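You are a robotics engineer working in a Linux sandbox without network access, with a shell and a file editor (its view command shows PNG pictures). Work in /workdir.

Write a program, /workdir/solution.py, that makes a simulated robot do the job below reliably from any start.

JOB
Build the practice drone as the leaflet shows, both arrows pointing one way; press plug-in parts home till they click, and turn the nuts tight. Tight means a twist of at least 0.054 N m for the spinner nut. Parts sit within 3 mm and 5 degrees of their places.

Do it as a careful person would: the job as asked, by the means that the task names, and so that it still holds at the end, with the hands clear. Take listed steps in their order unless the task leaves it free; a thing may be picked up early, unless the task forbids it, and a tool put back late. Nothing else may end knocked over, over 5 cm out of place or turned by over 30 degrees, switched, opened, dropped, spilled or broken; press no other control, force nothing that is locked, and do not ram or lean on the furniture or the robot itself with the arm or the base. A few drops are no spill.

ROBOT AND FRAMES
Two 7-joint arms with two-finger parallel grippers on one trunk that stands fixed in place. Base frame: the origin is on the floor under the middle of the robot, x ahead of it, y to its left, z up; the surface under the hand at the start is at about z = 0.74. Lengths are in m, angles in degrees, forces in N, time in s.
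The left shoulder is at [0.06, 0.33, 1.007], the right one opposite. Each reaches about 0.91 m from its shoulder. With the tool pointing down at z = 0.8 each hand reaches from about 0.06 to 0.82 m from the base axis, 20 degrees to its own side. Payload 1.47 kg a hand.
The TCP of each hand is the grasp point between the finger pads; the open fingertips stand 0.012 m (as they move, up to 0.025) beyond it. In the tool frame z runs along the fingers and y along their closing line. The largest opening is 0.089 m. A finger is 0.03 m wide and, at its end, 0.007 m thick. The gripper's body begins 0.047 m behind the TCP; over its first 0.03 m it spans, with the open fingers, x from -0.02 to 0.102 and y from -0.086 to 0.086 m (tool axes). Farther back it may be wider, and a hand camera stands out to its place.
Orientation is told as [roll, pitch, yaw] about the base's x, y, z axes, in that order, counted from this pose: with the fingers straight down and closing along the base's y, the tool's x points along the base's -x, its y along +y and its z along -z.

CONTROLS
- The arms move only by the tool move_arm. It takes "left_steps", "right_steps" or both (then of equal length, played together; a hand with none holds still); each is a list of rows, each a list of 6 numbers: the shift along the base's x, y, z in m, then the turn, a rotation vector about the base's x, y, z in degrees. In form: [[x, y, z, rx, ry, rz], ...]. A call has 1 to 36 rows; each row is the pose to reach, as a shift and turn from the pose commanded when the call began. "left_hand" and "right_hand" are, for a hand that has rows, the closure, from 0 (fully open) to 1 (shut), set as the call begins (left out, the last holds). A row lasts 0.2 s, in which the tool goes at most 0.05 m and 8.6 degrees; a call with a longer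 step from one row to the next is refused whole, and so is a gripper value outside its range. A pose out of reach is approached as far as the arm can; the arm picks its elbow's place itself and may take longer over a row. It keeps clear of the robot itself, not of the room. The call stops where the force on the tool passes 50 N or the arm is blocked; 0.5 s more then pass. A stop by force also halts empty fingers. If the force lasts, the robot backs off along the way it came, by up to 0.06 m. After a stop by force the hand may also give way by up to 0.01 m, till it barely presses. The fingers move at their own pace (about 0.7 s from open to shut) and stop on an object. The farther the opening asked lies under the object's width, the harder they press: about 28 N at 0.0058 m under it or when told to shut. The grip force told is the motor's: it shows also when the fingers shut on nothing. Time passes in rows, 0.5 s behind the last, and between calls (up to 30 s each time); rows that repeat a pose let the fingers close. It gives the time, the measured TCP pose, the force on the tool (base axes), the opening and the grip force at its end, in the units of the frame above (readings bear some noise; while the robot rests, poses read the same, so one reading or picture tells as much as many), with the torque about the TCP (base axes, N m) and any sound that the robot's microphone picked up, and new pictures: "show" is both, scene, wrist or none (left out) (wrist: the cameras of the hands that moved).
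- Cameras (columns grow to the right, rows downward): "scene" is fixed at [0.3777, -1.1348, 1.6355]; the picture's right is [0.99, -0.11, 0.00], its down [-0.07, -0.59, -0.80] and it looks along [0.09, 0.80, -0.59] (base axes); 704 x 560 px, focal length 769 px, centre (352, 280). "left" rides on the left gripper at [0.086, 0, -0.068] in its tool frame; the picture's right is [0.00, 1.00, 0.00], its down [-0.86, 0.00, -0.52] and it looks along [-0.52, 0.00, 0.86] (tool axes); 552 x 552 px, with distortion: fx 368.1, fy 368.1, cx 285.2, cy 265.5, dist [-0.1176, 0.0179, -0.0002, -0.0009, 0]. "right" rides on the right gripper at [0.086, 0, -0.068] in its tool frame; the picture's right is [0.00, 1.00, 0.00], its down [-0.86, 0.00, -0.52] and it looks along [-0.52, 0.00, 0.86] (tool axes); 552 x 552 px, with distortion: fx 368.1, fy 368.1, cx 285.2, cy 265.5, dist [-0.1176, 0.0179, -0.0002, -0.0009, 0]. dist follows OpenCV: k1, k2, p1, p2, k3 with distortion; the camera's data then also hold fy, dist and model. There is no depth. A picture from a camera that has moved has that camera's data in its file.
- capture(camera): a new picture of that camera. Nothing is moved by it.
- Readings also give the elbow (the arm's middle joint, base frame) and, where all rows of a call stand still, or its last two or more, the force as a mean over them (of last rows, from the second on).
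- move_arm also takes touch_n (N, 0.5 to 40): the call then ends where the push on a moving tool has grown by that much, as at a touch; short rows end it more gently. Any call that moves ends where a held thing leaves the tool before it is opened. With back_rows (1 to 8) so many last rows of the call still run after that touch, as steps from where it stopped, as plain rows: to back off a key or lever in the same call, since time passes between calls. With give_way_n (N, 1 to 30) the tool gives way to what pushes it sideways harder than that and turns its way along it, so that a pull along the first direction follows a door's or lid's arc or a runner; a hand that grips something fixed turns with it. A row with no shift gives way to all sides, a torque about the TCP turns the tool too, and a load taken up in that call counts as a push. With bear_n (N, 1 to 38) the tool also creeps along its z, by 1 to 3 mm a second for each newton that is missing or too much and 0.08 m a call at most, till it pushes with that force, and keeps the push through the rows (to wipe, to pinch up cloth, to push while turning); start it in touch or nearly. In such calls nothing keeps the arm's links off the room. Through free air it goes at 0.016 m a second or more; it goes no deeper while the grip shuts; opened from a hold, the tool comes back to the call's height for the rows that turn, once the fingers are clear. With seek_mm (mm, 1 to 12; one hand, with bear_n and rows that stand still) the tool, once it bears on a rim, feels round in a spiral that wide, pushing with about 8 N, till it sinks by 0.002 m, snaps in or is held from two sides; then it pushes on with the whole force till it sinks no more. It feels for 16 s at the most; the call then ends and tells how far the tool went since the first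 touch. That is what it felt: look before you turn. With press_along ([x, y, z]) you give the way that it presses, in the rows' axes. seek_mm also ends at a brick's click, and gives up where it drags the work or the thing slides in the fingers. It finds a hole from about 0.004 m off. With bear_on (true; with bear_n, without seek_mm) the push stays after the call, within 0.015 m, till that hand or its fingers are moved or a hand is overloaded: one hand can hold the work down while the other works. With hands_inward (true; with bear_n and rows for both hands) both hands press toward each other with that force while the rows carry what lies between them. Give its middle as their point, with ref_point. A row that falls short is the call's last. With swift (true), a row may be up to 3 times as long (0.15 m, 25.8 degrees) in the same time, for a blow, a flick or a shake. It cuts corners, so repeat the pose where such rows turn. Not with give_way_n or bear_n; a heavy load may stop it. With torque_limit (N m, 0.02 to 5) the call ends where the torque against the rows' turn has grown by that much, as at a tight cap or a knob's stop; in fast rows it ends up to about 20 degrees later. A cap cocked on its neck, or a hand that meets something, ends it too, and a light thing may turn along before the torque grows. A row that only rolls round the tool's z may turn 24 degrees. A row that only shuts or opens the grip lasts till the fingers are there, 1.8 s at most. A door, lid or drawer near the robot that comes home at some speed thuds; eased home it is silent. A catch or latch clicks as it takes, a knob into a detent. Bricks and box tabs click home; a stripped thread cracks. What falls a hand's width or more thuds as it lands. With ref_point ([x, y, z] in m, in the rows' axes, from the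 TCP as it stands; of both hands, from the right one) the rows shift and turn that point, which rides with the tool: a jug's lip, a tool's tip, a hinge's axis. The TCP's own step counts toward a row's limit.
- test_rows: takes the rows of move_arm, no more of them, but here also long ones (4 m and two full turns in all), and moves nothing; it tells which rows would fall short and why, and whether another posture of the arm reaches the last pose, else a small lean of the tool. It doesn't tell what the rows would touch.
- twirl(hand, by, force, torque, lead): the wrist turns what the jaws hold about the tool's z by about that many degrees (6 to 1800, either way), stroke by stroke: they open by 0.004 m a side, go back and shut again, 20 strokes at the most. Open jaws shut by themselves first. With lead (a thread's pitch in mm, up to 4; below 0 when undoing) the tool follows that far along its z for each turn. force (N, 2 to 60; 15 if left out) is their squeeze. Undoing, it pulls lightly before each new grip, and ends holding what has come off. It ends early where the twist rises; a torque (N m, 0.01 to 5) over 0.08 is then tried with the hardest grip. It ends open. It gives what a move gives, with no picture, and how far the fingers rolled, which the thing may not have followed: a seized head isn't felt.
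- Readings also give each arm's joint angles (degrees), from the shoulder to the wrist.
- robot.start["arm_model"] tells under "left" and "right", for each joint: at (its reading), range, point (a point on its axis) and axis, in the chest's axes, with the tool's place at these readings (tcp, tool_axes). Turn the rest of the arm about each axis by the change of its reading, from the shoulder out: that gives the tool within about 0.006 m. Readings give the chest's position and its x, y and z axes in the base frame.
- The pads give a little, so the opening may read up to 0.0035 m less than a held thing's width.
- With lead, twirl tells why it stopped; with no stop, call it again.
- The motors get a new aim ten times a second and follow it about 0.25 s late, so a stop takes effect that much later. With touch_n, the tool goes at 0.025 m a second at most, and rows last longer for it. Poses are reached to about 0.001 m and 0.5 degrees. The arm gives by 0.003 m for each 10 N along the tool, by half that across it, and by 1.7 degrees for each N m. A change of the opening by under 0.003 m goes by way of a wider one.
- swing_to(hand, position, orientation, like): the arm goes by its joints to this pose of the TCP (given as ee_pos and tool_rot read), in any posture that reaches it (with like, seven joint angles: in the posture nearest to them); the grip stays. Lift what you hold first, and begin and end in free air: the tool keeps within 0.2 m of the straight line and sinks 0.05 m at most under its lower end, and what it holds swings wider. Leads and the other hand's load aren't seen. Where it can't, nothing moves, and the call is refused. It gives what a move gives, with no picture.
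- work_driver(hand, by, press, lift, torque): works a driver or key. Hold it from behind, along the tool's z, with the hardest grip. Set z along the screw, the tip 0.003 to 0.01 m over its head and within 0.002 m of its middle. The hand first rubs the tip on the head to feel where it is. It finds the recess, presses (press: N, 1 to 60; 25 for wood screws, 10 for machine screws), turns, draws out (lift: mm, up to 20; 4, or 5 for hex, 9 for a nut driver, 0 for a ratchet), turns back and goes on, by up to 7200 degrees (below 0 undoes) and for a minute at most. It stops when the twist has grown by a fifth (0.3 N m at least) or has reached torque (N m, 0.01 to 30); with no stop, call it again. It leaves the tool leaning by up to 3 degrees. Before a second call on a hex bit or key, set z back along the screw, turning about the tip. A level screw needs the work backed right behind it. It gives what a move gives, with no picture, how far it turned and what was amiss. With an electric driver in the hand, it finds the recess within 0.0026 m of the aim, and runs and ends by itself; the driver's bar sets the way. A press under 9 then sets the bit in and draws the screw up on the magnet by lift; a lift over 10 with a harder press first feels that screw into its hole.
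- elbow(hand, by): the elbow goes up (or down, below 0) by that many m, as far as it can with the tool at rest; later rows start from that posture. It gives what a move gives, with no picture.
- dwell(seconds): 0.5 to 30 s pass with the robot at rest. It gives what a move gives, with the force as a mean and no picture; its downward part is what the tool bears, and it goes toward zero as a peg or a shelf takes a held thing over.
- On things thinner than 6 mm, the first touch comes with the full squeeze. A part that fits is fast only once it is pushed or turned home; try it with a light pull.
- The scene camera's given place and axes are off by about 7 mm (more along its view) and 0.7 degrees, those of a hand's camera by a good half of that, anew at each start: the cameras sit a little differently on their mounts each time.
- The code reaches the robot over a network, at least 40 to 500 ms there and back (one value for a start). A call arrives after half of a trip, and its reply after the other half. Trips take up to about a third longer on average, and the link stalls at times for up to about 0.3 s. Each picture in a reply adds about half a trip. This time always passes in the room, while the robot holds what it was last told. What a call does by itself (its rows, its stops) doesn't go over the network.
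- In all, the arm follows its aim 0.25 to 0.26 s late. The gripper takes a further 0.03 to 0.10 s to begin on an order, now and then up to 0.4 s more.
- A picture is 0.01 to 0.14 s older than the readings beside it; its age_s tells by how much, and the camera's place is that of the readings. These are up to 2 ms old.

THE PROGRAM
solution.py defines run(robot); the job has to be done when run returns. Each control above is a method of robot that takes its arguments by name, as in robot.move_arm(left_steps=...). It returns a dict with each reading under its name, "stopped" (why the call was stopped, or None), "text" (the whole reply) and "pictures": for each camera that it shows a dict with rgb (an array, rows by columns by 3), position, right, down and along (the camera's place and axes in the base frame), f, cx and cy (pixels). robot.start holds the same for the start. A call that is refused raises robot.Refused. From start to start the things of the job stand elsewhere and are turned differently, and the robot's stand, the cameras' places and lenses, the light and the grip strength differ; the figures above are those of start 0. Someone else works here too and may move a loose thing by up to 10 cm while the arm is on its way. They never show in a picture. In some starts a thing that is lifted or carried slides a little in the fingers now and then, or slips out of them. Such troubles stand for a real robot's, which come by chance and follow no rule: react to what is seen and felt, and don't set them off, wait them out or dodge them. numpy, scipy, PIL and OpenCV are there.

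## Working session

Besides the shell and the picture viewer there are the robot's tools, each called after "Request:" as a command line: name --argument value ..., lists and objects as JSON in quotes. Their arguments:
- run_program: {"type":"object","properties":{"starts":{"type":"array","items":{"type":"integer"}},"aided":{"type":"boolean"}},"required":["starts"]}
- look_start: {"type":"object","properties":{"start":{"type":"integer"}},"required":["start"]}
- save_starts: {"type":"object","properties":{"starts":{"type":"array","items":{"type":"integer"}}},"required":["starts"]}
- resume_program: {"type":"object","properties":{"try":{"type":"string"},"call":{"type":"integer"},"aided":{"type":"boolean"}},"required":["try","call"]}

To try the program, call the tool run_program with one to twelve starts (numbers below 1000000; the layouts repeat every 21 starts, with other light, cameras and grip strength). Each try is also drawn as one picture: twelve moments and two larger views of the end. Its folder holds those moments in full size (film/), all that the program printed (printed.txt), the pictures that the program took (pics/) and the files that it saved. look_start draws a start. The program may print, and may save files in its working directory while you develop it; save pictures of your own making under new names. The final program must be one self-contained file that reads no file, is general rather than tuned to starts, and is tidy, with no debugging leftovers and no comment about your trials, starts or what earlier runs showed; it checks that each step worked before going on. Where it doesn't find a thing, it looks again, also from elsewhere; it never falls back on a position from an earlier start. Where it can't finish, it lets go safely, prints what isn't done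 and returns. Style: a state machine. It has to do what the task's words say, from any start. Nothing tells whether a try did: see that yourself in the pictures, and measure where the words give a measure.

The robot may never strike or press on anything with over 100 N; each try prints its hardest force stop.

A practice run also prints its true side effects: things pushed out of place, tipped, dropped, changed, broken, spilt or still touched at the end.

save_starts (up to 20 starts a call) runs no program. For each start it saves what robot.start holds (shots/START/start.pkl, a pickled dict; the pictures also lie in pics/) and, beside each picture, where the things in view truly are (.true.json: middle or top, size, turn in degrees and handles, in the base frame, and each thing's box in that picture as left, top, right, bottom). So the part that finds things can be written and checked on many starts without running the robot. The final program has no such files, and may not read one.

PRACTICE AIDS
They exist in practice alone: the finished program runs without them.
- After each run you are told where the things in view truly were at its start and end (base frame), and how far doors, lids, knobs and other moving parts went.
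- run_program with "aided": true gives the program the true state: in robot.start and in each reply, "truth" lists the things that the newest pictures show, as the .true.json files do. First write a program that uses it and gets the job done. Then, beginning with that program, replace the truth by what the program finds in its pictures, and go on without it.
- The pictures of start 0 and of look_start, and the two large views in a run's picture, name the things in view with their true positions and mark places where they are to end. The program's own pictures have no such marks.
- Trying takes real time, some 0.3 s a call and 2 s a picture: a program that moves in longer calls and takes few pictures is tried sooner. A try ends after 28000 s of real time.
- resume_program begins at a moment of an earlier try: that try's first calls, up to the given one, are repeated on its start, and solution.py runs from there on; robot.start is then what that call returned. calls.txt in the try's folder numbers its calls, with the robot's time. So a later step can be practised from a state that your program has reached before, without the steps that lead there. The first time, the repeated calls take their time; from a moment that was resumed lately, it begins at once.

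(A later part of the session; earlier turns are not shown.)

```bash
cd /workdir && sed -n 520,630p src/60_job.py; cat src/40_arm.py
```

```text
        others = self.drone([other for other in self.done if other is not step])
        freedom = np.diag([0.2 * MM, 0.2 * MM, 5 * MM, 0, 0, 5])[[0, 1, 2, 5]]
        found = fit(views, step.kind.solids, seat, freedom, others, (8, 4, 2))
        return found.score > 0.45 and length(place(found.pose) - place(seat)) < 2.5 * MM

    def seen_closely(self, step):
        self.relocate_frame()
        return self.seen_at_seat(step, self.look_at(apply(self.frame @ step.seat, step.kind.middle), 0.2))

    def check(self):
        """Makes sure by sight and sound that the step is done."""
        step, views = self.todo[0], [self.arm.look()]
        self.part.pose = self.seat
        if step.kind in PROPELLERS.values():
            step = self.as_spun(step, views)
        fast = self.latched() or step.kind in PROPELLERS.values()
        if not fast or not (self.seen_at_seat(step, views) or self.seen_closely(step)):
            self.seated = step.kind in THREADED
            raise Setback(f"the {step.kind.name} is not in its place")
        self.loose = [part for part in self.loose if part is not self.part]
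        self.todo, self.done = self.todo[1:], self.done + [step]
        self.setbacks = self.relays = 0
        for arm in self.arms:
            arm.shunned.clear()
        print(f"Fitted: {title(step)}")
        return self.choose

    # ---- states: setbacks and the end

    def recover(self):
        """Frees the hand, putting down what it still holds, and starts the step again."""
        arm = self.arm
        if self.ground is None:
            return self.survey
        arm.shunned.append(arm.destination)
        arm.stay()
        if self.held is not None and arm.opening > 2 * MM:
            self.put_back()
        else:
            if self.held is not None:
                self.part.pose = self.part.kind.set_on(arm.pose @ self.held, TABLE)
            self.let_go(min(arm.opening, OPEN - SLACK))
        arm.park()
        self.relocate_frame()
        if self.seated:
            self.part.pose = self.seat
            return self.return_to_nut if self.part.kind in THREADED else self.check
        if self.bumped:
            self.bumped = False
            self.take_stock(self.tour(), self.ground.area)
        return self.choose

    def put_back(self):
        """Stands what the hand holds on a free spot."""
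        arm, part = self.arm, self.part
        part.pose = arm.pose @ self.held
        if arm.opening < self.plan.grip.width - 5 * MM:  # it has slid down and hangs by its thin top
            tips = apply(arm.pose, Z * fingertip(arm.opening))
            part.pose = raised(part.pose, tips[2] + 8 * MM - apply(part.pose, part.kind.points)[:, 2].max())
            self.held = inverse(arm.pose) @ part.pose
        holds = {arm: [self.plan.grip._replace(pose=inverse(self.held), width=arm.opening)]}
        plan = plan_relay(part, holds, [arm], self.room(part), self.future_room().clearance(), bool)
        if not plan:
            raise GiveUp(f"there is no place to put the {part.kind.name} down")
        self.plan = plan
        self.carry()
        self.set_down()

    def final_check(self):
        """Looks whether all parts have stayed in their places (the canopy hides the controller), and refits those that haven't."""
        views = self.look_at(place(self.frame), 0.36)
        self.todo = [step for step in self.done
                     if step.kind is not CONTROLLER and not self.seen_at_seat(step, views) and not self.seen_closely(step)]
        if not self.todo:
            self.arm.park()
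            print("The drone is built.")
            return None
        self.done = [step for step in self.done if title(step) not in map(title, self.todo)]
        rotors = [step._replace(kind=ROTORS[step.arm]) for step in self.todo if step.kind.colour == step.arm]
        self.todo = rotors + [step for step in self.todo if all(step.arm != other.arm for other in rotors)]
        self.latches.clear()
        self.repairs += 1
        if self.repairs > MOST_REPAIRS or any(step.kind in PROPELLERS.values() for step in self.todo):
            raise GiveUp("not all parts have stayed in their places")
        return self.choose

    def abandon(self, reason):
        """Lowers what the hand still holds till it rests on something, lets go and leaves."""
        print(f"Stopped: {reason}. Not done: {', '.join(map(title, self.todo)) or 'the last check'}.")
        arm = self.arm
        with contextlib.suppress(Setback):
            if self.held is not None:
                arm.creep(raised(arm.aim, TABLE - self.part.kind.bottom(arm.aim @ self.held)), 2.5, pace=4 * MM)
            self.let_go(min(arm.opening, OPEN - SLACK))
            arm.park()


def title(step):
    return step.kind.name + (f" on the {step.arm} arm" if step.arm else "")


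def run(robot):
    Job(robot).run()

# ---------------------------------------------------------------- the arms

BENT_ELBOW = 45  # with a straighter elbow a pose counts as out of reach
CRUISE = 75 * MM  # the least height over the table at which anything travels
TORQUE = 0.08  # N m, for the nuts; tight is 0.054
PITCH = 0.8  # mm, of their thread


class Setback(Exception):
    """Something did not go as planned."""


class Bump(Setback):
    """The hand met something that was not known to be there."""


class FellShort(Setback):
    """The arm did not get as far as it was asked to."""


class Kinematics:
    """Inverse kinematics with the elbow up, for many poses at once."""

    def __init__(self, model, chest):
        self.at = np.array(model["at"], float)
        self.limits = np.array(model["range"], float)
        self.points = np.array(model["point"]) + chest
        self.axes = unit(np.array(model["axis"], float))
        self.tcp = np.array(model["tcp"]) + chest
        self.tool = np.array(model["tool_axes"]).T
        self.shoulder = self.points[1]
        self.sense = np.sign(self.axes[0, 2])

    def forward(self, joints):
        count = len(joints)
        spin, offset = np.tile(np.eye(3), (count, 1, 1)), np.zeros((count, 3))
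        axes, points = [], []
        for i in range(7):
            axis, point = spin @ self.axes[i], spin @ self.points[i] + offset
            angle = np.radians(joints[:, i, None] - self.at[i])
            joint = Rotation.from_rotvec(axis * angle).as_matrix()
            spin = joint @ spin
            offset = np.einsum("nij,nj->ni", joint, offset - point) + point
            axes.append(axis)
            points.append(point)
        tcp = spin @ self.tcp + offset
        axes, points = np.array(axes), np.array(points)
        jacobian = np.concatenate([np.cross(axes, tcp - points), 0.3 * axes], axis=2)
        return tcp, spin @ self.tool, jacobian.transpose(1, 2, 0)

    def solve(self, poses):
        """Joint angles for the poses, and whether each is well within reach."""
        poses = np.array(poses).reshape(-1, 4, 4)
        azimuth = bearing((poses[:, :3, 3] - self.shoulder).T)
        joints = np.tile([0.0, 20, 0, 100, 0, 60, 0], (len(poses), 1))
        joints[:, 0] = self.sense * azimuth
        joints[:, 6] = self.sense * wrap(azimuth - bearing(poses[:, :3, 1].T) - 90)
        for _ in range(25):
            tcp, tool, jacobian = self.forward(joints)
            twist = Rotation.from_matrix(poses[:, :3, :3] @ tool.transpose(0, 2, 1))
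            error = np.c_[poses[:, :3, 3] - tcp, 0.3 * twist.as_rotvec()]
            jacobian[:, :, 2] = 0
            across = jacobian.transpose(0, 2, 1)
            step = across @ np.linalg.solve(jacobian @ across + 1e-4 * np.eye(6), error[..., None])
            joints += np.clip(np.degrees(step[..., 0]), -15, 15)
        joints[:, 6] = wrap(joints[:, 6])
        inside = (joints > self.limits[:, 0] + 8) & (joints < self.limits[:, 1] - 8)
        return joints, (length(error) < 0.3 * MM) & inside.all(axis=1) & (joints[:, 3] > BENT_ELBOW)


class Arm:
    """One arm. Rows count from the last command; aim is where that command leaves the tool."""

    def __init__(self, robot, hand, sounds):
        self.robot, self.hand, self.sounds = robot, hand, sounds
        self.kinematics = Kinematics(robot.start["arm_model"][hand], np.array(robot.start["chest position"]))
        self.shoulder = self.kinematics.shoulder
        self.side = np.sign(self.shoulder[1])
        self.lens = Lens()
        self.reply = robot.start
        self.aim = self.destination = self.pose
        self.shunned = []  # destinations at which something went wrong

    def read(self, name):
        return np.array(self.reply[f"{self.hand}_{name}"], float)

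    @property
    def pose(self):
        pose = shift(self.read("ee_pos"))
        pose[:3, :3] = Rotation.from_euler("xyz", self.read("tool_rot"), degrees=True).as_matrix()
        return pose @ turn(Y * 180)

    @property
    def opening(self):
        return float(self.read("grip_width"))

    def azimuth(self, point):
        return bearing(point - self.shoulder)

    def distance(self, points):
        return length((points - self.shoulder)[..., :2])

    def stretch(self, poses):
        """How far the wrist is from the shoulder."""
        return length(poses[..., :3, 3] - 0.25 * poses[..., :3, 2] - self.shoulder)

    def drawn_in(self, pose, by):
        return shift(unit((self.shoulder - place(pose)) * [1, 1, 0]) * max(by, 0)) @ pose

    def strain(self, poses):
        """How awkward each pose is; infinite if it is out of reach."""
        poses = np.reshape(poses, (-1, 4, 4))
        strain = np.full(len(poses), np.inf)
        hopeful = self.stretch(poses) < 0.74
        if hopeful.any():
            joints, reached = self.kinematics.solve(poses[hopeful])
            roll = abs(joints[:, 6])
            awkward = 0.02 * roll + 0.3 * np.maximum(roll - 120, 0) + 0.2 * np.maximum(60 - joints[:, 3], 0)
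            across = -self.side * self.kinematics.sense * joints[:, 0]
            awkward += np.clip(30 - joints[:, 5], 0, 30) + np.maximum(across - 65, 0)
            strain[hopeful] = np.where(reached, awkward + 0.1 * abs(joints[:, 4]), np.inf)
        for pose in self.shunned:
            alike = (poses[:, :3, :3] * pose[:3, :3]).sum(axis=(1, 2)) > 1 + 2 * np.cos(np.radians(22))
            strain += 6 * (alike & (length((poses - pose)[:, :2, 3]) < 0.04))
        return strain

    def call(self, control, **arguments):
        try:
            self.reply = getattr(self.robot, control)(**arguments)
        except self.robot.Refused as refusal:
            raise Setback(str(refusal)) from refusal
        for heard in re.findall(r"heard: (.*)", self.reply["text"]):
            self.sounds.extend(re.findall(r"snap|click|pop", heard))
        return self.reply["stopped"]

    def play(self, rows, opening=None, **options):
        if opening is not None:
            options[f"{self.hand}_hand"] = float(np.clip(1 - opening / OPEN, 0, 1))
        options[f"{self.hand}_steps"] = np.array(rows, float).tolist()
        return self.call("move_arm", **options)

    def stay(self, rows=1, **options):
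        return self.play(np.zeros((rows, 6)), **options)

    def look(self):
        self.stay(show="wrist")
        view = View(self.reply["pictures"][self.hand], self.lens, self.opening)
        self.aim = view.tool
        return view

    def weigh(self):
        """The mean upward force on the tool."""
        self.stay(5)
        return self.read("mean force")[2]

    def follow(self, poses, **options):
        """Goes through the poses, one a row. Tells why it was stopped, if it was."""
        for first in range(0, len(poses), 20):
            batch = poses[first:first + 20]
            stopped = self.play([step_between(self.aim, pose) for pose in batch], **options)
            self.aim, miss = self.pose, step_between(self.pose, batch[-1])
            if stopped:
                return stopped
            if length(miss[:3]) > 8 * MM or length(miss[3:]) > 4:
                raise FellShort("the arm fell short")
            self.aim = batch[-1]
        return None

    def line(self, goal, fast=30 * MM, slow=3 * MM):
        """Poses along a direct move that eases in and out, stays within reach and turns the way the wrist allows."""
        start = self.aim
        near = self.azimuth(place(start)) - self.kinematics.sense * self.read("joint angles")[6], self.azimuth(place(goal))
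        first, last = (about + wrap(bearing(pose[:3, 1]) + 90 - about) for about, pose in zip(near, (start, goal)))
        if abs(wrap(last - first)) < 10:
            last = first + wrap(last - first)
        rest = step_between(start, moved_to(turn(Z * (first - last)) @ goal, place(goal)))
        span = max(length(rest[:3]), (abs(last - first) + length(rest[3:])) / 8 * fast, 0.1 * MM)
        steps = []
        while sum(steps) < span:
            steps.insert(len(steps) // 2, min(fast, slow * 1.5 ** max(0, len(steps) // 2 - 1)))
        poses = [nudged(nudged(start, rest * share), np.r_[0, 0, 0, Z * (last - first) * share])
                 for share in np.cumsum(steps) / sum(steps)]
        farthest = max(self.stretch(start), self.stretch(goal), 0.66)
        return [self.drawn_in(pose, self.stretch(pose) - farthest) for pose in poses]

    def move(self, goal, fast=30 * MM, **options):
        stopped = self.follow(self.line(goal, fast), **options)
        if stopped:
            raise Bump(stopped) if "force" in stopped else Setback(stopped)

    def rise(self, height):
        """Goes up by that height, or as far as the arm reaches."""
        with contextlib.suppress(FellShort):
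            self.move(raised(self.aim, height), fast=8 * MM)

    def creep(self, goal, force, pace=1.5 * MM):
        """Moves slowly; tells whether it met that force on the way."""
        return bool(self.follow(self.line(goal, pace), touch_n=force))

    def press(self, force, rows=np.zeros((3, 6)), **options):
        self.play(rows, bear_n=force, press_along=[0, 0, -1], **options)
        self.aim = self.pose

    def twirl(self, by, squeeze):
        """Turns a nut down its thread. Tells how far the fingers went, and whether they met the torque."""
        stopped = self.call("twirl", hand=self.hand, by=by, force=squeeze, torque=TORQUE, lead=PITCH)
        self.aim = self.pose
        return self.reply.get("fingers rolled", 0), "twist" in (stopped or "")

    def travel(self, goal, room, load=None, **options):
        """Goes up, across and down to the goal, over everything in the room; load: points of what it holds."""
        self.destination = goal
        opening = max(self.opening, options.get("opening", 0))
        points = np.concatenate([*gripper_points(round(opening / MM)), *([] if load is None else [load])])
        if not self.is_at(goal, 0.02, 10):
            path = np.array(self.line(goal, 10 * MM, 10 * MM) + [self.aim])
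            lack = np.maximum(room.intrusion(path, opening, load) + 0.02,
                              TABLE + CRUISE - spread(path, points)[..., 2].min(axis=1))
            level = (path[:, 2, 3] + lack)[lack > 0].max(initial=0)
            if abs(self.read("joint angles")[2]) > 60:
                self.call("elbow", hand=self.hand, by=0.2)
            if level > self.aim[2, 3] + 5 * MM:
                self.move(raised(self.aim, level - self.aim[2, 3]))
            self.cross(raised(goal, level - goal[2, 3]) if level > goal[2, 3] + 5 * MM else goal, **options)
        if apply(goal, points)[:, 2].min() < TABLE + CRUISE - 0.01:
            options.update(touch_n=8, fast=4 * MM)
        if not self.is_at(goal, 0.1 * MM, 0.1) or abs(options.get("opening", self.opening) - self.opening) > 2 * MM:
            self.move(goal, **options)

    def cross(self, goal, **options):
        """Moves through free air: by rows, or else, where the wrist flips over on the way, by the joints."""
        with contextlib.suppress(FellShort):
            self.move(goal, **options)
            if abs(self.read("joint angles")[4]) < 110:
                return
        self.rise(0.08)
        self.swing(raised(goal, 0.08))

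    def is_at(self, goal, distance, angle):
        step = step_between(self.aim, goal)
        return length(step[:3]) < distance and length(step[3:]) < angle

    def swing(self, goal):
        angles = Rotation.from_matrix((goal @ turn(Y * 180))[:3, :3]).as_euler("xyz", degrees=True)
        limits = self.kinematics.limits
        like = np.clip(self.kinematics.solve(goal)[0][0], limits[:, 0] + 3, limits[:, 1] - 3)
        stopped = self.call("swing_to", hand=self.hand, position=place(goal).tolist(),
                            orientation=angles.tolist(), like=like.tolist())
        self.aim = self.pose if stopped else goal
        if stopped:
            raise Setback(stopped)

    def climb(self):
        """Goes up to where a swing is safe, drawing in if the arm is stretched."""
        if self.aim[2, 3] < TABLE + 0.2:
            with contextlib.suppress(FellShort):
                self.move(self.drawn_in(raised(self.aim, TABLE + 0.22 - self.aim[2, 3]), self.distance(place(self.aim)) - 0.66))

    def park(self):
        self.climb()
        self.swing(tool_pose([0.33, 0.6 * self.side, TABLE + 0.31], 45 * self.side))
```

```bash
cd /workdir && cat src/00_head.py src/10_solids.py src/15_parts.py
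```

```text
"""Builds the practice drone with two arms, guided by the hand cameras.

The job is a state machine (class Job). It surveys the table, calibrates both hand
cameras on the drone's frame and brings the frame into reach if need be. Each part
then goes through find, plan, grasp, carry, insert (or screw) and check, in the
leaflet's order. A part that lies, is too far off or has shifted in the fingers is
stood on a free spot first.

Poses are 4x4 matrices in the base frame; lengths are in metres, angles in degrees.
"""
import contextlib
import functools
import itertools
import re
from collections import namedtuple

import cv2
import numpy as np
from scipy import ndimage
from scipy.optimize import least_squares
from scipy.spatial import ConvexHull
from scipy.spatial.transform import Rotation

MM = 0.001
TABLE = 0.74
HANDS = ("left", "right")
X, Y, Z = np.eye(3)


# ---------------------------------------------------------------- geometry

def shift(offset):
    pose = np.eye(4)
    pose[:3, 3] = offset
    return pose


def turn(vector):
    pose = np.eye(4)
    pose[:3, :3] = cv2.Rodrigues(np.radians(np.asarray(vector, float)))[0]
    return pose


def inverse(pose):
    back = np.eye(4)
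    back[:3, :3] = pose[:3, :3].T
    back[:3, 3] = -pose[:3, :3].T @ pose[:3, 3]
    return back


def apply(pose, points):
    return np.asarray(points) @ pose[:3, :3].T + pose[:3, 3]


def place(pose):
    return pose[:3, 3].copy()


def moved_to(pose, position):
    return shift(position - place(pose)) @ pose


def raised(pose, height):
    return shift(Z * height) @ pose


def nudged(pose, step):
    """The pose shifted by step[:3] and turned about its own origin by step[3:]."""
    return moved_to(turn(step[3:]) @ pose, place(pose) + step[:3])


def step_between(start, end):
    spin = Rotation.from_matrix(end[:3, :3] @ start[:3, :3].T).as_rotvec(degrees=True)
    return np.r_[place(end) - place(start), spin]


def length(vector):
    return np.linalg.norm(vector, axis=-1)


def unit(vector):
    return vector / np.maximum(length(vector), 1e-12)[..., None]


def bearing(vector):
    return np.degrees(np.arctan2(vector[1], vector[0]))


def wrap(angle, period=360):
    return (angle + period / 2) % period - period / 2


def angle_between(a, b):
    return np.degrees(np.arccos(np.clip(unit(a) @ unit(b), -1, 1)))


def tool_pose(position, heading, lean=0):
    """Fingers down, camera side toward heading; lean swings the fingers that way."""
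    return shift(position) @ turn(Z * heading) @ turn(-Y * lean) @ turn(X * 180)


# ---------------------------------------------------------------- solids

class Solid:
    """A convex piece of one colour, from its corners in millimetres."""

    def __init__(self, colour, corners):
        hull = ConvexHull(np.array(corners, float))
        planes = np.unique(hull.equations.round(5), axis=0)
        self.colour = colour
        self.points = hull.points[hull.vertices] * MM
        self.normals, self.offsets = planes[:, :3], planes[:, 3] * MM
        self.middle = self.points.mean(axis=0)
        self.radius = length(self.points - self.middle).max()

    def crossing(self, starts, ends):
        """The shares of each line at which it enters and leaves the solid."""
        height = starts @ self.normals.T + self.offsets
        rate = (ends - starts) @ self.normals.T + 1e-12
        share = -height / rate
        return np.where(rate < 0, share, -np.inf).max(axis=1), np.where(rate > 0, share, np.inf).min(axis=1)

    def hides(self, eye, points, beyond=-0.3 * MM):
        rays = points - eye
        near = length(np.cross(unit(rays), self.middle - eye)) < self.radius
        if near.any():
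            enter, leave = self.crossing(eye, points[near])
            near[near] = (enter < leave) & (leave > 0) & (enter < 1 + beyond / length(rays[near]))
        return near


def lathe(colour, profile, at=(0, 0), sides=24):
    """A solid of revolution from (radius, z) pairs."""
    angles = np.arange(sides) * 2 * np.pi / sides
    return Solid(colour, [(at[0] + radius * np.cos(a), at[1] + radius * np.sin(a), z)
                          for radius, z in profile for a in angles])


def block(colour, levels, at=(0, 0)):
    """A box from (half x, half y, z) levels."""
    return Solid(colour, [(at[0] + i * x, at[1] + j * y, z) for x, y, z in levels for i in (-1, 1) for j in (-1, 1)])


def slab(colour, half_outline, low, high):
    """A prism whose outline is mirrored in x."""
    return Solid(colour, [(i * x, y, z) for x, y in half_outline for i in (-1, 1) for z in (low, high)])


def spun(solid, angle):
    return Solid(solid.colour, apply(turn(Z * angle), solid.points) / MM)


def lifted(solid, height):
    return Solid(solid.colour, solid.points / MM + Z * height)


def corners(solids):
    return np.concatenate([solid.points for solid in solids])


OPEN = 0.0888


def fingertip(opening):
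    """How far the fingertips stand beyond the TCP; the fingers swing on 55 mm links."""
    return np.sqrt(0.055 ** 2 - (0.0355 - (OPEN - opening) / 2) ** 2) - 0.030


@functools.lru_cache(maxsize=None)
def fingers(millimetres, margin=0):
    """Both fingers and their links at that opening, in the tool frame."""
    inner, tip = millimetres / 2, fingertip(millimetres * MM) / MM
    sections = [[(15, inner, inner + 7, tip), (15, inner, inner + 8, tip - 18)],
                [(15, inner, inner + 14, tip - 18), (15, inner, inner + 18, tip - 38)],
                [(18, inner + 2, inner + 19, tip - 38), (18, inner + 2, inner + 42, tip - 58)],
                [(18, inner + 2, inner + 42, tip - 50), (18, 12, 48, -80)]]
    return [Solid("gripper", [(i * (x + margin), side * y, z + margin) for x, near, far, z in section
                              for y in (near - margin, far + margin) for i in (-1, 1)])
            for section in sections for side in (-1, 1)]


HAND = [block("gripper", [(30, 50, -60), (30, 50, -78)], (10, 0)),
        block("gripper", [(42, 60, -78), (42, 60, -130)]),
        block("gripper", [(13, 30, -80), (13, 30, -125)], (-54, 0)),
        block("gripper", [(22, 26, -47), (30, 26, -105)], (82, 0)),
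        lathe("gripper", [(55, -130), (55, -330)], sides=8)]


@functools.lru_cache(maxsize=None)
def gripper_points(millimetres):
    """Points all over the two fingertips, and over the rest of the gripper."""
    def scatter(solids, count):
        lines = [np.linspace(a, b, count) for solid in solids for a, b in itertools.combinations(solid.points, 2)]
        return np.unique(np.concatenate(lines).round(4), axis=0)

    solids = fingers(millimetres)
    return scatter(solids[:2], 7), np.r_[scatter(solids[2:] + HAND[-1:], 3), scatter(HAND[:-1], 7)]


# ---------------------------------------------------------------- the kit
# Sizes are in millimetres. Every part stands on z = 0; the frame's nose points along +y.

class Kind:
    """A sort of part: its looks, how it can come to rest and where it is gripped.

    period: the turn about its axis after which it is the same (0 if it is round).
    widths: its width across y and, if it may be gripped so too, across x.
    band: the heights between which the pads may hold it.
    """

    def __init__(self, name, solids, period, widths, band, tumbles):
        self.name, self.solids, self.period = name, solids, period
        self.colour = solids[0].colour
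        self.widths, self.band = np.array(widths) * MM, np.array(band) * MM
        self.points = corners(solids)
        self.middle = Z * (solids[0].points[:, 2].min() + solids[0].points[:, 2].max()) / 2
        self.radius = length(self.points - self.middle).max()
        self.area = ConvexHull(self.points[:, :2]).volume
        self.rests = [self.set_on(turn(tumble), 0) for tumble in [(0, 0, 0), *tumbles]]

    def bottom(self, pose):
        return apply(pose, self.points)[:, 2].min()

    def set_on(self, pose, level):
        return raised(pose, level - self.bottom(pose))


class Part:
    """A part, and where it is thought to be."""

    def __init__(self, kind, pose):
        self.kind, self.solids, self.pose = kind, kind.solids, pose
        self.axis = Z  # where it pointed when it was last set down

    @property
    def middle(self):
        return apply(self.pose, self.kind.middle)


def arrow(colour, tail, neck, tip, shaft, head, z):
    return [slab(colour, [(0, tip), (head, neck)], z, z + 0.2), slab(colour, [(shaft, tail), (shaft, neck)], z, z + 0.2)]


def motor(colour):
    solids = [lathe(colour, [(14, 8), (14, 28), (12.3, 29.5)]),
              lathe("metal", [(9.5, 0), (9.5, 8)], sides=6),
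              lathe("metal", [(2.4, 29), (2.4, 45.4), (1.5, 46.4)], sides=12)]
    solids += [spun(lathe("black", [(1.5, 29.5), (1.5, 29.7)], (9.6, 0), 10), 60 * k) for k in range(6)]
    return Kind(f"{colour} motor", solids, 60, [28], (11, 28), [(90, 0, 0)])


def propeller(colour, pitch):
    chords = [(8, 2.6), (20, 6.1), (32, 8.6), (45, 9.1), (60, 8.1), (75, 5.8), (85, 1.8)]
    blade = Solid(colour, [(x, i * y, 4.6 + i * y * pitch + z) for x, y in chords for i in (-1, 1) for z in (-0.4, 0.4)])
    solids = [lathe(colour, [(7.9, 0), (7.9, 8.9)]), blade, spun(blade, 180),
              lathe("metal", [(3, 8.9), (3, 9.1)], sides=12)]
    return Kind(f"{colour} propeller", solids, 180, [16], (1.5, 9), [])


def rotor(colour):
    """A motor that has its propeller and nut on; it is held by the nut."""
    solids = [*MOTORS[colour].solids, lifted(PROPELLERS[colour].solids[0], 29.5), lifted(NUT.solids[0], 38.5)]
    return Kind(f"{colour} rotor", solids, 60, [16], (40.5, 49.9), [(90, 0, 0)])


ARM_ANGLES = {"red": 45, "green": -45, "blue": -135, "yellow": 135}
SOCKETS = {colour: apply(turn(Z * angle), Y * 150) for colour, angle in ARM_ANGLES.items()}


def frame_solids():
    solids = [slab("black", [(3.3, 108.3), (28.4, 85), (28.4, -59.5), (19.5, -93), (14, -99.6)], 25.2, 30),
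              block("grey", [(20.8, 25.8, 30), (20.8, 25.8, 36.2)], (0, 47)),
              block("grey", [(20.9, 39.5, 30), (20.9, 39.5, 39)], (0, -30)),
              lathe("grey", [(8.8, 30), (8.8, 41.9)], (0, -86)),
              *arrow("orange", 81.3, 90.7, 102.9, 3.5, 10.2, 30)]
    for colour, angle in ARM_ANGLES.items():
        solids += [lathe(colour, [(13.7, 24.2), (17.75, 30), (17.75, 38)], SOCKETS[colour], 6),
                   spun(slab("black", [(8.2, 30), (8.2, 138)], 25.8, 29.1), angle),
                   spun(slab(colour, [(8.8, 90.65), (8.8, 95.2)], 25.1, 32.1), angle),
                   lathe("black", [(8, 0), (8, 24.2)], SOCKETS[colour], 12)]
    return solids


SIDES = [(90, 0, 0), (0, 90, 0), (180, 0, 0)]
FRAME = Kind("frame", frame_solids(), 360, [57], (20, 30), [])
CONTROLLER = Kind("flight controller",
                  [block("purple", [(17.75, 17.75, 6.2), (17.75, 17.75, 16.4), (17, 17, 17)]),
                   block("black", [(9, 3.5, 0), (9, 3.5, 6.2)]), *arrow("white", -13.7, -1.8, 13.6, 3.7, 11, 17)],
                  360, [36, 36], (8, 16.4), [*SIDES, (-90, 0, 0), (0, -90, 0), (23, 0, 0), (-23, 0, 0)])
CANOPY = Kind("canopy",
              [block("white", [(24.1, 29.1, 0), (24.1, 29.1, 20.3), (18.6, 23.6, 25.3)]),
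               *[block("black", [(12.9, 0.75, 25.3), (12.9, 0.75, 25.5)], (0, 6 * k)) for k in range(-2, 3)]],
              180, [58, 48], (7, 20.3), SIDES)
BATTERY = Kind("battery",
               [block("teal", [(15.8, 34, 0), (17.25, 35.55, 1.6), (17.25, 35.55, 22.7), (15.8, 34, 24)]),
                block("white", [(10, 23, 24), (10, 23, 24.2)])],
               180, [71, 34.5], (11, 22.7), SIDES)
MAST = Kind("antenna mast",
            [lathe("black", [(19, 49), (19, 57.5), (15.3, 60.9)]), lathe("black", [(6.4, 10.9), (6.4, 49)], sides=12),
             lathe("metal", [(3.9, 0), (3.9, 10.9)], sides=12), lathe("grey", [(11, 60.9), (11, 61.2)])],
            0, [38], (46, 57.5), [(72, 0, 0), (62, 0, 0), (180, 0, 0)])
NUT = Kind("spinner nut",
           [lathe("metal", [(7.9, 0), (7.9, 11.4), (7.5, 14), (5.7, 18), (3.1, 21), (0.8, 22.7)])],
           0, [16], (2, 11.4), [(90, 0, 0)])
MOTORS = {colour: motor(colour) for colour in ARM_ANGLES}
BLACK_PROPELLER, ORANGE_PROPELLER = propeller("black", -0.28), propeller("orange", 0.28)
PROPELLERS = {"red": BLACK_PROPELLER, "blue": BLACK_PROPELLER, "green": ORANGE_PROPELLER, "yellow": ORANGE_PROPELLER}
ROTORS = {colour: rotor(colour) for colour in ARM_ANGLES}
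THREADED = (NUT, *ROTORS.values())
SWEEP = [lathe("black", [(86, 0), (86, 8)])]  # the space that a spinning propeller takes

Step = namedtuple("Step", "kind seat arm")  # seat: the part's place on the frame; arm: that arm's colour
LEAFLET = [Step(CONTROLLER, shift(np.array([0, 47, 31]) * MM), None),
           Step(CANOPY, shift(np.array([0, 47, 30]) * MM), None),
           Step(BATTERY, shift(np.array([0, -30, 30]) * MM), None),
           *[Step(MOTORS[c], shift((SOCKETS[c] + Z * 31) * MM), c) for c in MOTORS],
           Step(MAST, shift(np.array([0, -86, 31]) * MM), None),
           *[Step(PROPELLERS[c], shift((SOCKETS[c] + Z * 60.5) * MM), c) for c in PROPELLERS],
           *[Step(NUT, shift((SOCKETS[c] + Z * 69.5) * MM), c) for c in MOTORS]]
```

```bash
cd /workdir && cat src/20_vision.py src/25_find.py
```

```text
# ---------------------------------------------------------------- pictures

MOUNT = shift([0.0865, 0, -0.068]) @ turn(Z * 90) @ turn(X * -31.15)
TABLE_RGB = np.array([78, 106, 126])
HUES = {  # hue, its tolerance, least saturation
    "red": (0, 10, 0.42), "orange": (21, 10, 0.5), "yellow": (48, 13, 0.45), "green": (135, 28, 0.3),
    "teal": (181, 11, 0.45), "blue": (224, 11, 0.5), "purple": (268, 22, 0.3),
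}

Seen = namedtuple("Seen", "solids pose")
Edges = namedtuple("Edges", "view points normals pixels found")
Fit = namedtuple("Fit", "pose score count")


def table_pixels(rgb):
    rgb = rgb[::4, ::4].reshape(-1, 3) + 1.0
    blue, green = np.log(rgb[:, 2] / rgb[:, 0]), np.log(rgb[:, 1] / rgb[:, 0])
    return rgb[(blue > 0.25) & (blue < 0.95) & (green > 0.45 * blue) & (green < 0.85 * blue) & (rgb[:, 2] > 50)]


class Lens:
    """What is learnt about one hand camera: its error of mounting and its colour cast."""

    def __init__(self):
        self.error = np.zeros(7)  # shift in mm, turn in degrees, zoom in per cent
        self.gain = np.ones(3)

    def balance(self, views):
        """Sets the gain so that the blue table has the same colour in every camera."""
        self.gain = TABLE_RGB / np.median(np.concatenate([table_pixels(view.rgb[:330]) for view in views]), axis=0)


class View:
    """A picture from a hand camera, with the tool's pose at that moment."""

    def __init__(self, picture, lens, opening):
        self.rgb, self.lens, self.opening = picture["rgb"], lens, opening
        self.focal = np.array([picture["f"], picture.get("fy", picture["f"])])
        self.centre = np.array([picture["cx"], picture["cy"]])
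        self.distortion = np.array(picture.get("dist", np.zeros(5)), float)
        self.given = shift(picture["position"])
        self.given[:3, :3] = Rotation.from_matrix(np.c_[picture["right"], picture["down"], picture["along"]]).as_matrix()
        self.tool = self.given @ inverse(MOUNT)

    @property
    def camera(self):
        return self.given @ shift(self.lens.error[:3] * MM) @ turn(self.lens.error[3:6])

    @property
    def gripper(self):
        return Seen(fingers(round(self.opening / MM), 0.7), self.tool)

    def project(self, points):
        local = apply(inverse(self.camera), points)
        depth = np.maximum(local[..., 2], 1e-3)
        a, b = local[..., 0] / depth, local[..., 1] / depth
        k1, k2, p1, p2 = self.distortion[:4]
        r = a * a + b * b
        bent = 1 + k1 * r + k2 * r * r
        flat = np.stack([a * bent + 2 * p1 * a * b + p2 * (r + 2 * a * a),
                         b * bent + p1 * (r + 2 * b * b) + 2 * p2 * a * b], axis=-1)
        return flat * self.focal * (1 + self.lens.error[6] / 100) + self.centre

    def rays(self, pixels):
        flat = (np.reshape(pixels, (-1, 1, 2)) - self.centre) / (self.focal * (1 + self.lens.error[6] / 100))
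        flat = cv2.undistortPoints(flat, np.eye(3), self.distortion)[:, 0]
        return unit(np.c_[flat, np.ones(len(flat))]) @ self.camera[:3, :3].T

    def on_level(self, pixels, z):
        rays, eye = self.rays(pixels), place(self.camera)
        return eye + rays * ((z - eye[2]) / np.minimum(rays[:, 2:], -1e-3))

    def holds(self, pixels, border=4):
        return ((pixels > border) & (pixels < np.array(self.rgb.shape[1::-1]) - 1 - border)).all(axis=-1)

    def developed(self):
        """The picture, smoothed and brought to the usual colours and brightness."""
        rgb = self.rgb * self.lens.gain
        table = table_pixels(rgb)
        if len(table) > 1000:
            rgb *= np.clip(TABLE_RGB[2] / np.percentile(table[:, 2], 60), 0.7, 1.5)
        return np.uint16(64 * cv2.GaussianBlur(rgb.astype(np.float32), (0, 0), 0.7))

    @property
    def image(self):
        return self.developed * np.float32(1 / 64)

    @property
    def clear(self):
        """1 where the picture is not covered by the gripper itself."""
        clear = np.ones(self.rgb.shape[:2], np.uint8)
        for solid in fingers(round(self.opening / MM), 2):
            pixels = np.clip(self.project(apply(self.tool, solid.points)), -3000, 3000)
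            cv2.fillConvexPoly(clear, cv2.convexHull(pixels.astype(np.int32)), 0)
        clear[-45:] = 0
        return clear

    def masks(self):
        hue, saturation, value = cv2.split(cv2.cvtColor(self.image / 255, cv2.COLOR_RGB2HSV))
        masks = {name: (abs(wrap(hue - middle)) < spread) & (saturation > least) & (value > 0.14)
                 for name, (middle, spread, least) in HUES.items()}
        masks["table"] = (abs(hue - 205) < 13) & (saturation > 0.24) & (saturation < 0.54) & (value > 0.24)
        masks["black"] = (value < 0.17) | ((value < 0.42) & (saturation < 0.24))
        masks["grey"] = (value > 0.22) & (saturation < 0.24)
        masks["white"] = (value > 0.48) & (saturation < 0.22)
        masks["metal"] = saturation < 0.28
        return {name: np.packbits(mask, axis=1) for name, mask in masks.items()}

    def mask(self, colour):
        return np.unpackbits(self.masks[colour], axis=1, count=self.rgb.shape[1])


def sample(image, pixels):
    flat = np.reshape(pixels, (-1, 2)).astype(np.float32)
    rows = np.resize(flat, (len(flat) // 1024 + 1, 1024, 2))
    values = cv2.remap(image, rows, None, cv2.INTER_LINEAR, borderMode=cv2.BORDER_REPLICATE)
    return values.reshape((-1,) + image.shape[2:])[:len(flat)].reshape(np.shape(pixels)[:-1] + image.shape[2:])


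def hidden(view, points, things):
    covered = np.zeros(len(points), bool)
    for thing in things:
        back = inverse(thing.pose)
        eye, local = apply(back, place(view.camera)), apply(back, points)
        for solid in thing.solids:
            covered |= solid.hides(eye, local)
    return covered


def outline(view, solids, pose, others, spacing=4):
    """Visible points on the outlines of the solids, with their normals in the picture and colours."""
    points, normals, colours = [], [], []
    for solid in solids:
        pixels = np.clip(view.project(apply(pose, solid.points)), -900, 1400)
        ring = cv2.convexHull(pixels.astype(np.float32), returnPoints=False)[:, 0]
        ends = np.roll(ring, -1)
        sides = length(pixels[ends] - pixels[ring]) + 1e-6
        count = max(8, int(sides.sum() / spacing))
        run = np.interp((np.arange(count) + 0.5) / count * sides.sum(), np.r_[0, np.cumsum(sides)], np.arange(len(ring) + 1))
        first, second = ring[run.astype(int)], ends[run.astype(int)]
        points.append(solid.points[first] + (solid.points[second] - solid.points[first]) * (run % 1)[:, None])
        normals.append(unit(pixels[second] - pixels[first])[:, ::-1] * [1, -1])
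        colours += [solid.colour] * count
    points, normals, colours = np.concatenate(points), np.concatenate(normals), np.array(colours)
    pixels = view.project(apply(pose, points))
    keep = view.holds(pixels)
    keep[keep] = ~hidden(view, apply(pose, points[keep]), [Seen(solids, pose), view.gripper, *others])
    if keep.any():
        eye = apply(inverse(pose), place(view.camera))
        past = eye + view.rays(pixels[keep] + 1.5 * normals[keep]) @ pose[:3, :3]
        alike = np.zeros(len(past), bool)
        for solid in solids:
            alike |= solid.hides(eye, past) & (colours[keep] == solid.colour)
        keep[keep] = ~alike
    return points[keep], normals[keep], colours[keep]


def match_edges(view, solids, pose, reach, others=()):
    """Looks along each normal, up to reach pixels, for the edge where that colour ends."""
    points, normals, colours = outline(view, solids, pose, others)
    steps = np.arange(-reach - 4, reach + 5)
    start = view.project(apply(pose, points))
    lines = start[:, None] + normals[:, None] * steps[:, None]
    profile = sample(view.developed, lines) / 64
    slope = length(profile[:, 4:-2] - profile[:, 2:-4])
    inside = np.zeros(lines.shape[:2])
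    for colour in set(colours):
        inside[colours == colour] = sample(view.mask(colour), lines[colours == colour])
    before, after = (inside[:, 1:-7] + inside[:, 2:-6]) / 2, (inside[:, 6:-2] + inside[:, 7:-1]) / 2
    left, middle, right = slope[:, :-2], slope[:, 1:-1], slope[:, 2:]
    merit = np.sqrt(middle) * (0.25 + before * (1.5 - after)) * np.exp(-0.7 * (steps[4:-4] / reach) ** 2)
    merit *= (middle >= left) & (middle > right) & (middle > 7)
    best = np.arange(len(points)), merit.argmax(axis=1)
    bend = np.minimum(left[best] - 2 * middle[best] + right[best], -1e-3)
    offset = steps[4:-4][best[1]] + np.clip((left[best] - right[best]) / (2 * bend), -0.5, 0.5)
    return Edges(view, points, normals, start + normals * offset[:, None], merit[best] > 0)


def misses(edges, pose):
    """How many pixels each found edge lies off the outline at this pose."""
    away = edges.view.project(apply(pose, edges.points)) - edges.pixels
    return (away * edges.normals).sum(axis=1)[edges.found]


ON_TABLE = np.diag([20 * MM, 20 * MM, 0, 0, 0, 30])[[0, 1, 5]]
UPRIGHT = np.diag([20 * MM, 20 * MM, 8 * MM, 0, 0, 30])[[0, 1, 2, 5]]
ANY_WAY = np.diag([20 * MM, 20 * MM, 8 * MM, 10, 10, 30])


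def fit(views, solids, pose, freedom=ON_TABLE, others=(), reaches=(10, 5, 3, 2)):
    """Moves the solids till their outlines lie on the pictures' edges.

    Each row of freedom is a step that they may take, at about its expected size.
    The score is the share of the visible outline that ends on an edge.
    """
    amounts = np.zeros(len(freedom))
    for reach in reaches:
        matches = [match_edges(view, solids, nudged(pose, amounts @ freedom), reach, others) for view in views]

        def errors(trial):
            moved = nudged(pose, trial @ freedom)
            return np.concatenate([misses(edges, moved) for edges in matches] + [trial])

        amounts = least_squares(errors, amounts, loss="cauchy", f_scale=reach / 4, max_nfev=8).x
    pose = nudged(pose, amounts @ freedom)
    count = sum(len(edges.points) for edges in matches)
    hits = sum((abs(misses(edges, pose)) < 1.1).sum() for edges in matches)
    return Fit(pose, hits / max(count, 1), count)


# ---------------------------------------------------------------- finding things

SUPPORTS = np.array([0, 8, 16]) * MM  # the table, a holder, the propeller rack
FLOORS = np.array([22, 46]) * MM  # added to these, they give the heights at which a part may lie on the drone


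def disc(radius):
    return cv2.getStructuringElement(cv2.MORPH_ELLIPSE, (2 * int(max(1, radius)) + 1,) * 2)


def silhouettes(view, things):
    mask = np.zeros(view.rgb.shape[:2], np.uint8)
    for thing in things:
        for solid in thing.solids:
            pixels = np.clip(view.project(apply(thing.pose, solid.points)), -3000, 3000)
            cv2.fillConvexPoly(mask, cv2.convexHull(pixels.astype(np.int32)), 1)
    return mask


def evidence(view, colour, known, on_top=False):
    """1 where the picture has that colour, -1 where it has not, 0 where it shows something known.

    With on_top the colour also counts in front of known things that look different.
    """
    scale = view.focal[0] / (place(view.camera)[2] - TABLE)
    mask, value = view.mask(colour), view.image.max(axis=2)
    red, green, blue = cv2.split(cv2.GaussianBlur(np.log(view.image + 1), (0, 0), 1))
    if colour == "metal":  # a small patch, bluer than a holder or less blue than the table
        tint, window = blue - red, np.ones((int(26 * MM * scale) | 1,) * 2, np.uint8)
        mask = (cv2.morphologyEx(tint, cv2.MORPH_TOPHAT, window) > 0.035) & (tint < 0.2)
        mask |= (cv2.morphologyEx(np.minimum(tint, 0.5), cv2.MORPH_BLACKHAT, window) > 0.1) & (tint < 0.38)
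        mask &= (value > 45) & (tint > -0.03) & (abs(green - red - 0.6 * tint) < 0.05)
    elif colour == "white":  # a small patch, or with dark stripes close by, unlike a holder
        mask = cv2.morphologyEx(mask, cv2.MORPH_CLOSE, disc(2.5 * MM * scale))
        stripes = mask * np.float32(cv2.morphologyEx(value, cv2.MORPH_BLACKHAT, disc(2.5 * MM * scale)) > 30)
        plain = np.uint8(cv2.blur(stripes, (int(18 * MM * scale),) * 2) < 0.2)
        pale = cv2.morphologyEx(view.mask("grey"), cv2.MORPH_CLOSE, disc(2.5 * MM * scale))
        rims = [rim for layer in (mask, pale) for rim in cv2.findContours(layer, cv2.RETR_LIST, cv2.CHAIN_APPROX_SIMPLE)[0]
                if max(cv2.boundingRect(rim)[2:]) < 0.11 * scale and cv2.contourArea(rim, True) < 0]
        mask &= cv2.distanceTransform(plain, cv2.DIST_L2, 3) < 24 * MM * scale
        for rim in rims:
            cv2.fillPoly(mask, [rim], 1)
    elif colour == "black":
        mask = (mask > 0) & (value < 90)
    mask = cv2.morphologyEx(mask.astype(np.uint8), cv2.MORPH_OPEN, disc(1.5 * MM * scale))
    alike = {"metal": ("metal", "grey"), "white": ("white", "grey")}.get(colour, (colour,))
    mimics = [Seen([solid for solid in thing.solids if solid.colour in alike or not on_top], thing.pose) for thing in known]
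    present, absent = (np.float32(view.clear > cv2.dilate(silhouettes(view, things), disc(2))) for things in (mimics, known))
    return np.where(mask, present, -absent)


def level_grid(centre, half, cell):
    xs, ys = (np.arange(-n, n + 1) * cell for n in np.ceil(np.ones(2) * half / cell))
    return centre + np.stack(np.meshgrid(xs, ys, [0]), axis=-1)[:, :, 0]


def levelled(view, image, grid):
    """The image as it falls on the grid; 0 outside the picture."""
    pixels = view.project(grid)
    return (sample(image, pixels).T * view.holds(pixels).T).T


def stencil(kind, attitude, sight, cell):
    """The part seen from sight, cast on the level of its middle: positive on its colour, negative around."""
    pose = attitude @ shift(-kind.middle)
    eye = apply(inverse(pose), sight)
    size = 2 * int(np.ceil((kind.radius + 12 * MM) / cell)) + 1
    drawing, fine = np.zeros((4 * size,) * 2, np.uint8), cell / 4
    for solid in kind.solids:
        if solid.colour == kind.colour or not kind.solids[0].hides(eye, solid.middle[None])[0]:
            points = apply(pose, solid.points)
            cast = sight[:2] + (points - sight)[:, :2] * sight[2] / (sight[2] - points[:, 2:])
            cv2.fillConvexPoly(drawing, cv2.convexHull(np.int32(cast / fine + 2 * size)), 1 + (solid.colour != kind.colour))
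    inside = drawing == 1
    around = cv2.distanceTransform(np.uint8(~inside), cv2.DIST_L2, 3) < 6 * MM / fine
    around &= ~inside if kind.colour in HUES else drawing == 0
    weights = inside / max(inside.sum(), 1) - around / max(around.sum(), 1)
    return 8 * cv2.resize(np.float32(weights), (size, size), interpolation=cv2.INTER_AREA)


def likeness(kind, attitude, layers, cell):
    """For each cell, how well the part so turned explains the layers: (line of sight, levelled evidence)."""
    hits, seen = 0, 0.1
    for sight, image in layers:
        weights = stencil(kind, attitude, sight, cell)
        hits = hits + cv2.filter2D(image, -1, weights, borderType=cv2.BORDER_CONSTANT)
        seen = seen + cv2.filter2D(np.float32(image != 0), -1, abs(weights), borderType=cv2.BORDER_CONSTANT)
    return hits / np.maximum(seen, 0.7 * len(layers))


def attitudes(kind, rest):
    period = kind.period if tilt(rest) < 1 else 360
    count = max(6, int(np.radians(period) * kind.radius / (9 * MM))) if period else 1
    return [turn(Z * yaw) @ moved_to(rest, 0) for yaw in np.arange(count) * period / count]


def showing(views, point, known=()):
    """The views that show the point, the nearest first."""
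    def shows(view):
        pixel = view.project(point)
        return view.holds(pixel, 10) and view.clear[int(pixel[1]), int(pixel[0])] and not hidden(view, point[None], known)[0]

    return sorted(filter(shows, views), key=lambda view: length(place(view.camera) - point))


def tilt(pose):
    return angle_between(pose[:3, 2], Z)


def likely_spots(kind, proofs, centre, half, supports):
    """Where on the table the kind may be, the likeliest spot first."""
    cell, merits, grids = 3 * MM, [], []
    for rest, support in itertools.product(kind.rests[:2], supports[1:2] if len(kind.rests) > 1 else supports[::2]):
        grid = level_grid(np.r_[centre[:2], TABLE + support + apply(rest, kind.middle)[2]], half, cell)
        images = np.array([levelled(view, proof, grid) for view, proof in proofs.items()])
        layer = 10 * Z, images.sum(axis=0) / (abs(images).sum(axis=0) + 0.3)
        merits.append(np.max([likeness(kind, attitude, [layer], cell) for attitude in attitudes(kind, rest)], axis=0))
        grids.append(grid)
    merits, grids = np.ravel(merits), np.reshape(grids, (-1, 3))
    while merits.max() > 0.25:
        spot = grids[merits.argmax()]
        merits[length((grids - spot)[:, :2]) < min(1.5 * kind.radius, 30 * MM)] = 0
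        yield spot


def examine(kind, proofs, spot, known, supports, axis):
    """The way of resting near that spot that best explains the pictures, if any does; axis: where the part should point."""
    views = showing(proofs, spot, known)[:4]
    cell = np.clip(kind.radius / 14, 1.2 * MM, 3 * MM)
    guesses = []
    ring = np.array([apply(turn(Z * angle), X * 15 * MM) for angle in range(0, 360, 15)]) + np.r_[spot[:2], TABLE]
    bare = kind is NUT and any(sample(view.mask("table"), view.project(ring)).mean() > 0.75 for view in views)
    for rest, support in itertools.product(kind.rests if views else [], [0] if bare else supports):
        middle = np.r_[spot[:2], TABLE + support + apply(rest, kind.middle)[2]]
        grid = level_grid(middle, kind.radius + 25 * MM, cell)
        layers = [(place(view.camera) - middle, levelled(view, proofs[view], grid)) for view in views]
        for attitude in attitudes(kind, rest):
            merit = likeness(kind, attitude, layers, cell) * (length(grid - middle) < 18 * MM)
            pose = shift(grid[np.unravel_index(merit.argmax(), merit.shape)]) @ attitude @ shift(-kind.middle)
            guesses.append((merit.max() - support - 0.1 * (angle_between(pose[:3, 2], axis) > 20), pose, id(rest)))
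    guesses = sorted((guess for guess in guesses if guess[0] > 0.4), key=lambda guess: -guess[0])
    trials = []
    for rank, (merit, pose, rest) in enumerate(guesses):
        rivals = [other for _, other, its_rest in guesses[:rank] if its_rest == rest and other[:3, 2] @ pose[:3, 2] > 0]
        if rank > 2 and len(rivals) > 2 * (tilt(pose) < 1):
            continue
        reach = round(0.17 * min(kind.radius, 0.035) * views[0].focal[0] / length(place(views[0].camera) - spot))
        found = fit(views, kind.solids, pose, ON_TABLE, known, (max(reach, 2), max(reach // 2, 2), 2))
        if length(place(found.pose) - place(pose)) < 3 * MM + 0.2 * kind.radius:
            trials.append((merit, found))
    if not trials:
        return None
    merit, found = max(trials, key=lambda trial: trial[0] + trial[1].score)
    if len(views) > 1 and kind is not NUT:
        leaning = fit(views, kind.solids, found.pose, ANY_WAY, known, (8, 5, 3, 2))
        found = leaning if leaning.score > found.score + 0.1 else found
    return found._replace(score=(merit + found.score) / 2)


def find(kind, views, known, centre, half, count=1, floor=0, axis=Z):
    """Up to so many parts of that kind in an area of the table, the most convincing first."""
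    proofs = {view: evidence(view, kind.colour, known, floor > 0) for view in views}
    fits = []
    for spot in itertools.islice(likely_spots(kind, proofs, centre, half, floor + SUPPORTS), count + 6):
        found = examine(kind, proofs, spot, known, floor + SUPPORTS, axis)
        if found and found.score > 0.5 and all(length(place(found.pose) - place(other.pose)) > 0.015 for other in fits):
            fits.append(found)
        if sum(other.score > 0.75 for other in fits) >= count:
            break
    return sorted(fits, key=lambda found: -found.score)


def find_frame(views):
    """The frame's rough pose: where sockets of all four colours lie in their square."""
    cell = 3 * MM
    xs, ys = np.arange(0.2, 1.1, cell), np.arange(-0.8, 0.8, cell)
    grid = np.stack(np.meshgrid(xs, ys, [TABLE + 34 * MM]), axis=-1)[:, :, 0]
    seen, shares = np.zeros(grid.shape[:2], np.float32), dict.fromkeys(SOCKETS, 0)
    for view in views:
        pixels = view.project(grid)
        visible = view.holds(pixels) & (sample(view.clear, pixels) > 0)
        seen += visible
        for colour in SOCKETS:
            shares[colour] = shares[colour] + visible * sample(view.mask(colour), pixels)
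    for colour in SOCKETS:
        share = shares[colour] / (seen + 0.5)
        shares[colour] = np.maximum(cv2.GaussianBlur(share, (0, 0), 3) - cv2.GaussianBlur(share, (0, 0), 12), 0) ** 0.5
    best, pose = 1.9, None
    for yaw in range(0, 360, 2):
        votes = sum(np.roll(shares[colour], -np.round(apply(turn(Z * yaw), at)[1::-1] * MM / cell).astype(int), (0, 1))
                    for colour, at in SOCKETS.items())
        if votes.max() > best:
            row, column = np.unravel_index(votes.argmax(), votes.shape)
            best, pose = votes.max(), shift([xs[column], ys[row], TABLE]) @ turn(Z * yaw)
    return pose


def calibrate(views, frame):
    """Fits the cameras' errors of mounting and the frame's pose to the same pictures."""
    lenses = list(dict.fromkeys(view.lens for view in views))
    spread = np.r_[1, 1, 1, np.tile([5, 5, 5, 0.5, 0.5, 0.5, 0.3], len(lenses))]

    def settle(values):
        for lens, error in zip(lenses, values[3:].reshape(-1, 7)):
            lens.error = error
        return nudged(frame, values[:3] @ ON_TABLE)

    values = np.concatenate([np.zeros(3)] + [lens.error for lens in lenses])
    views = [view for view in views if view.holds(view.project(place(frame)), -60)]
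    for reach in (30, 18, 10, 5, 3, 2):
        solids = FRAME.solids if reach < 15 else [solid for solid in FRAME.solids if solid.colour in HUES]
        matches = [match_edges(view, solids, settle(values), reach) for view in views]

        def errors(trial):
            pose = settle(trial)
            return np.concatenate([misses(edges, pose) for edges in matches] + [trial / spread])

        values = least_squares(errors, values, loss="cauchy", f_scale=reach / 4, x_scale=spread, max_nfev=10).x
    return fit(views, FRAME.solids, settle(values), reaches=(2,))
```

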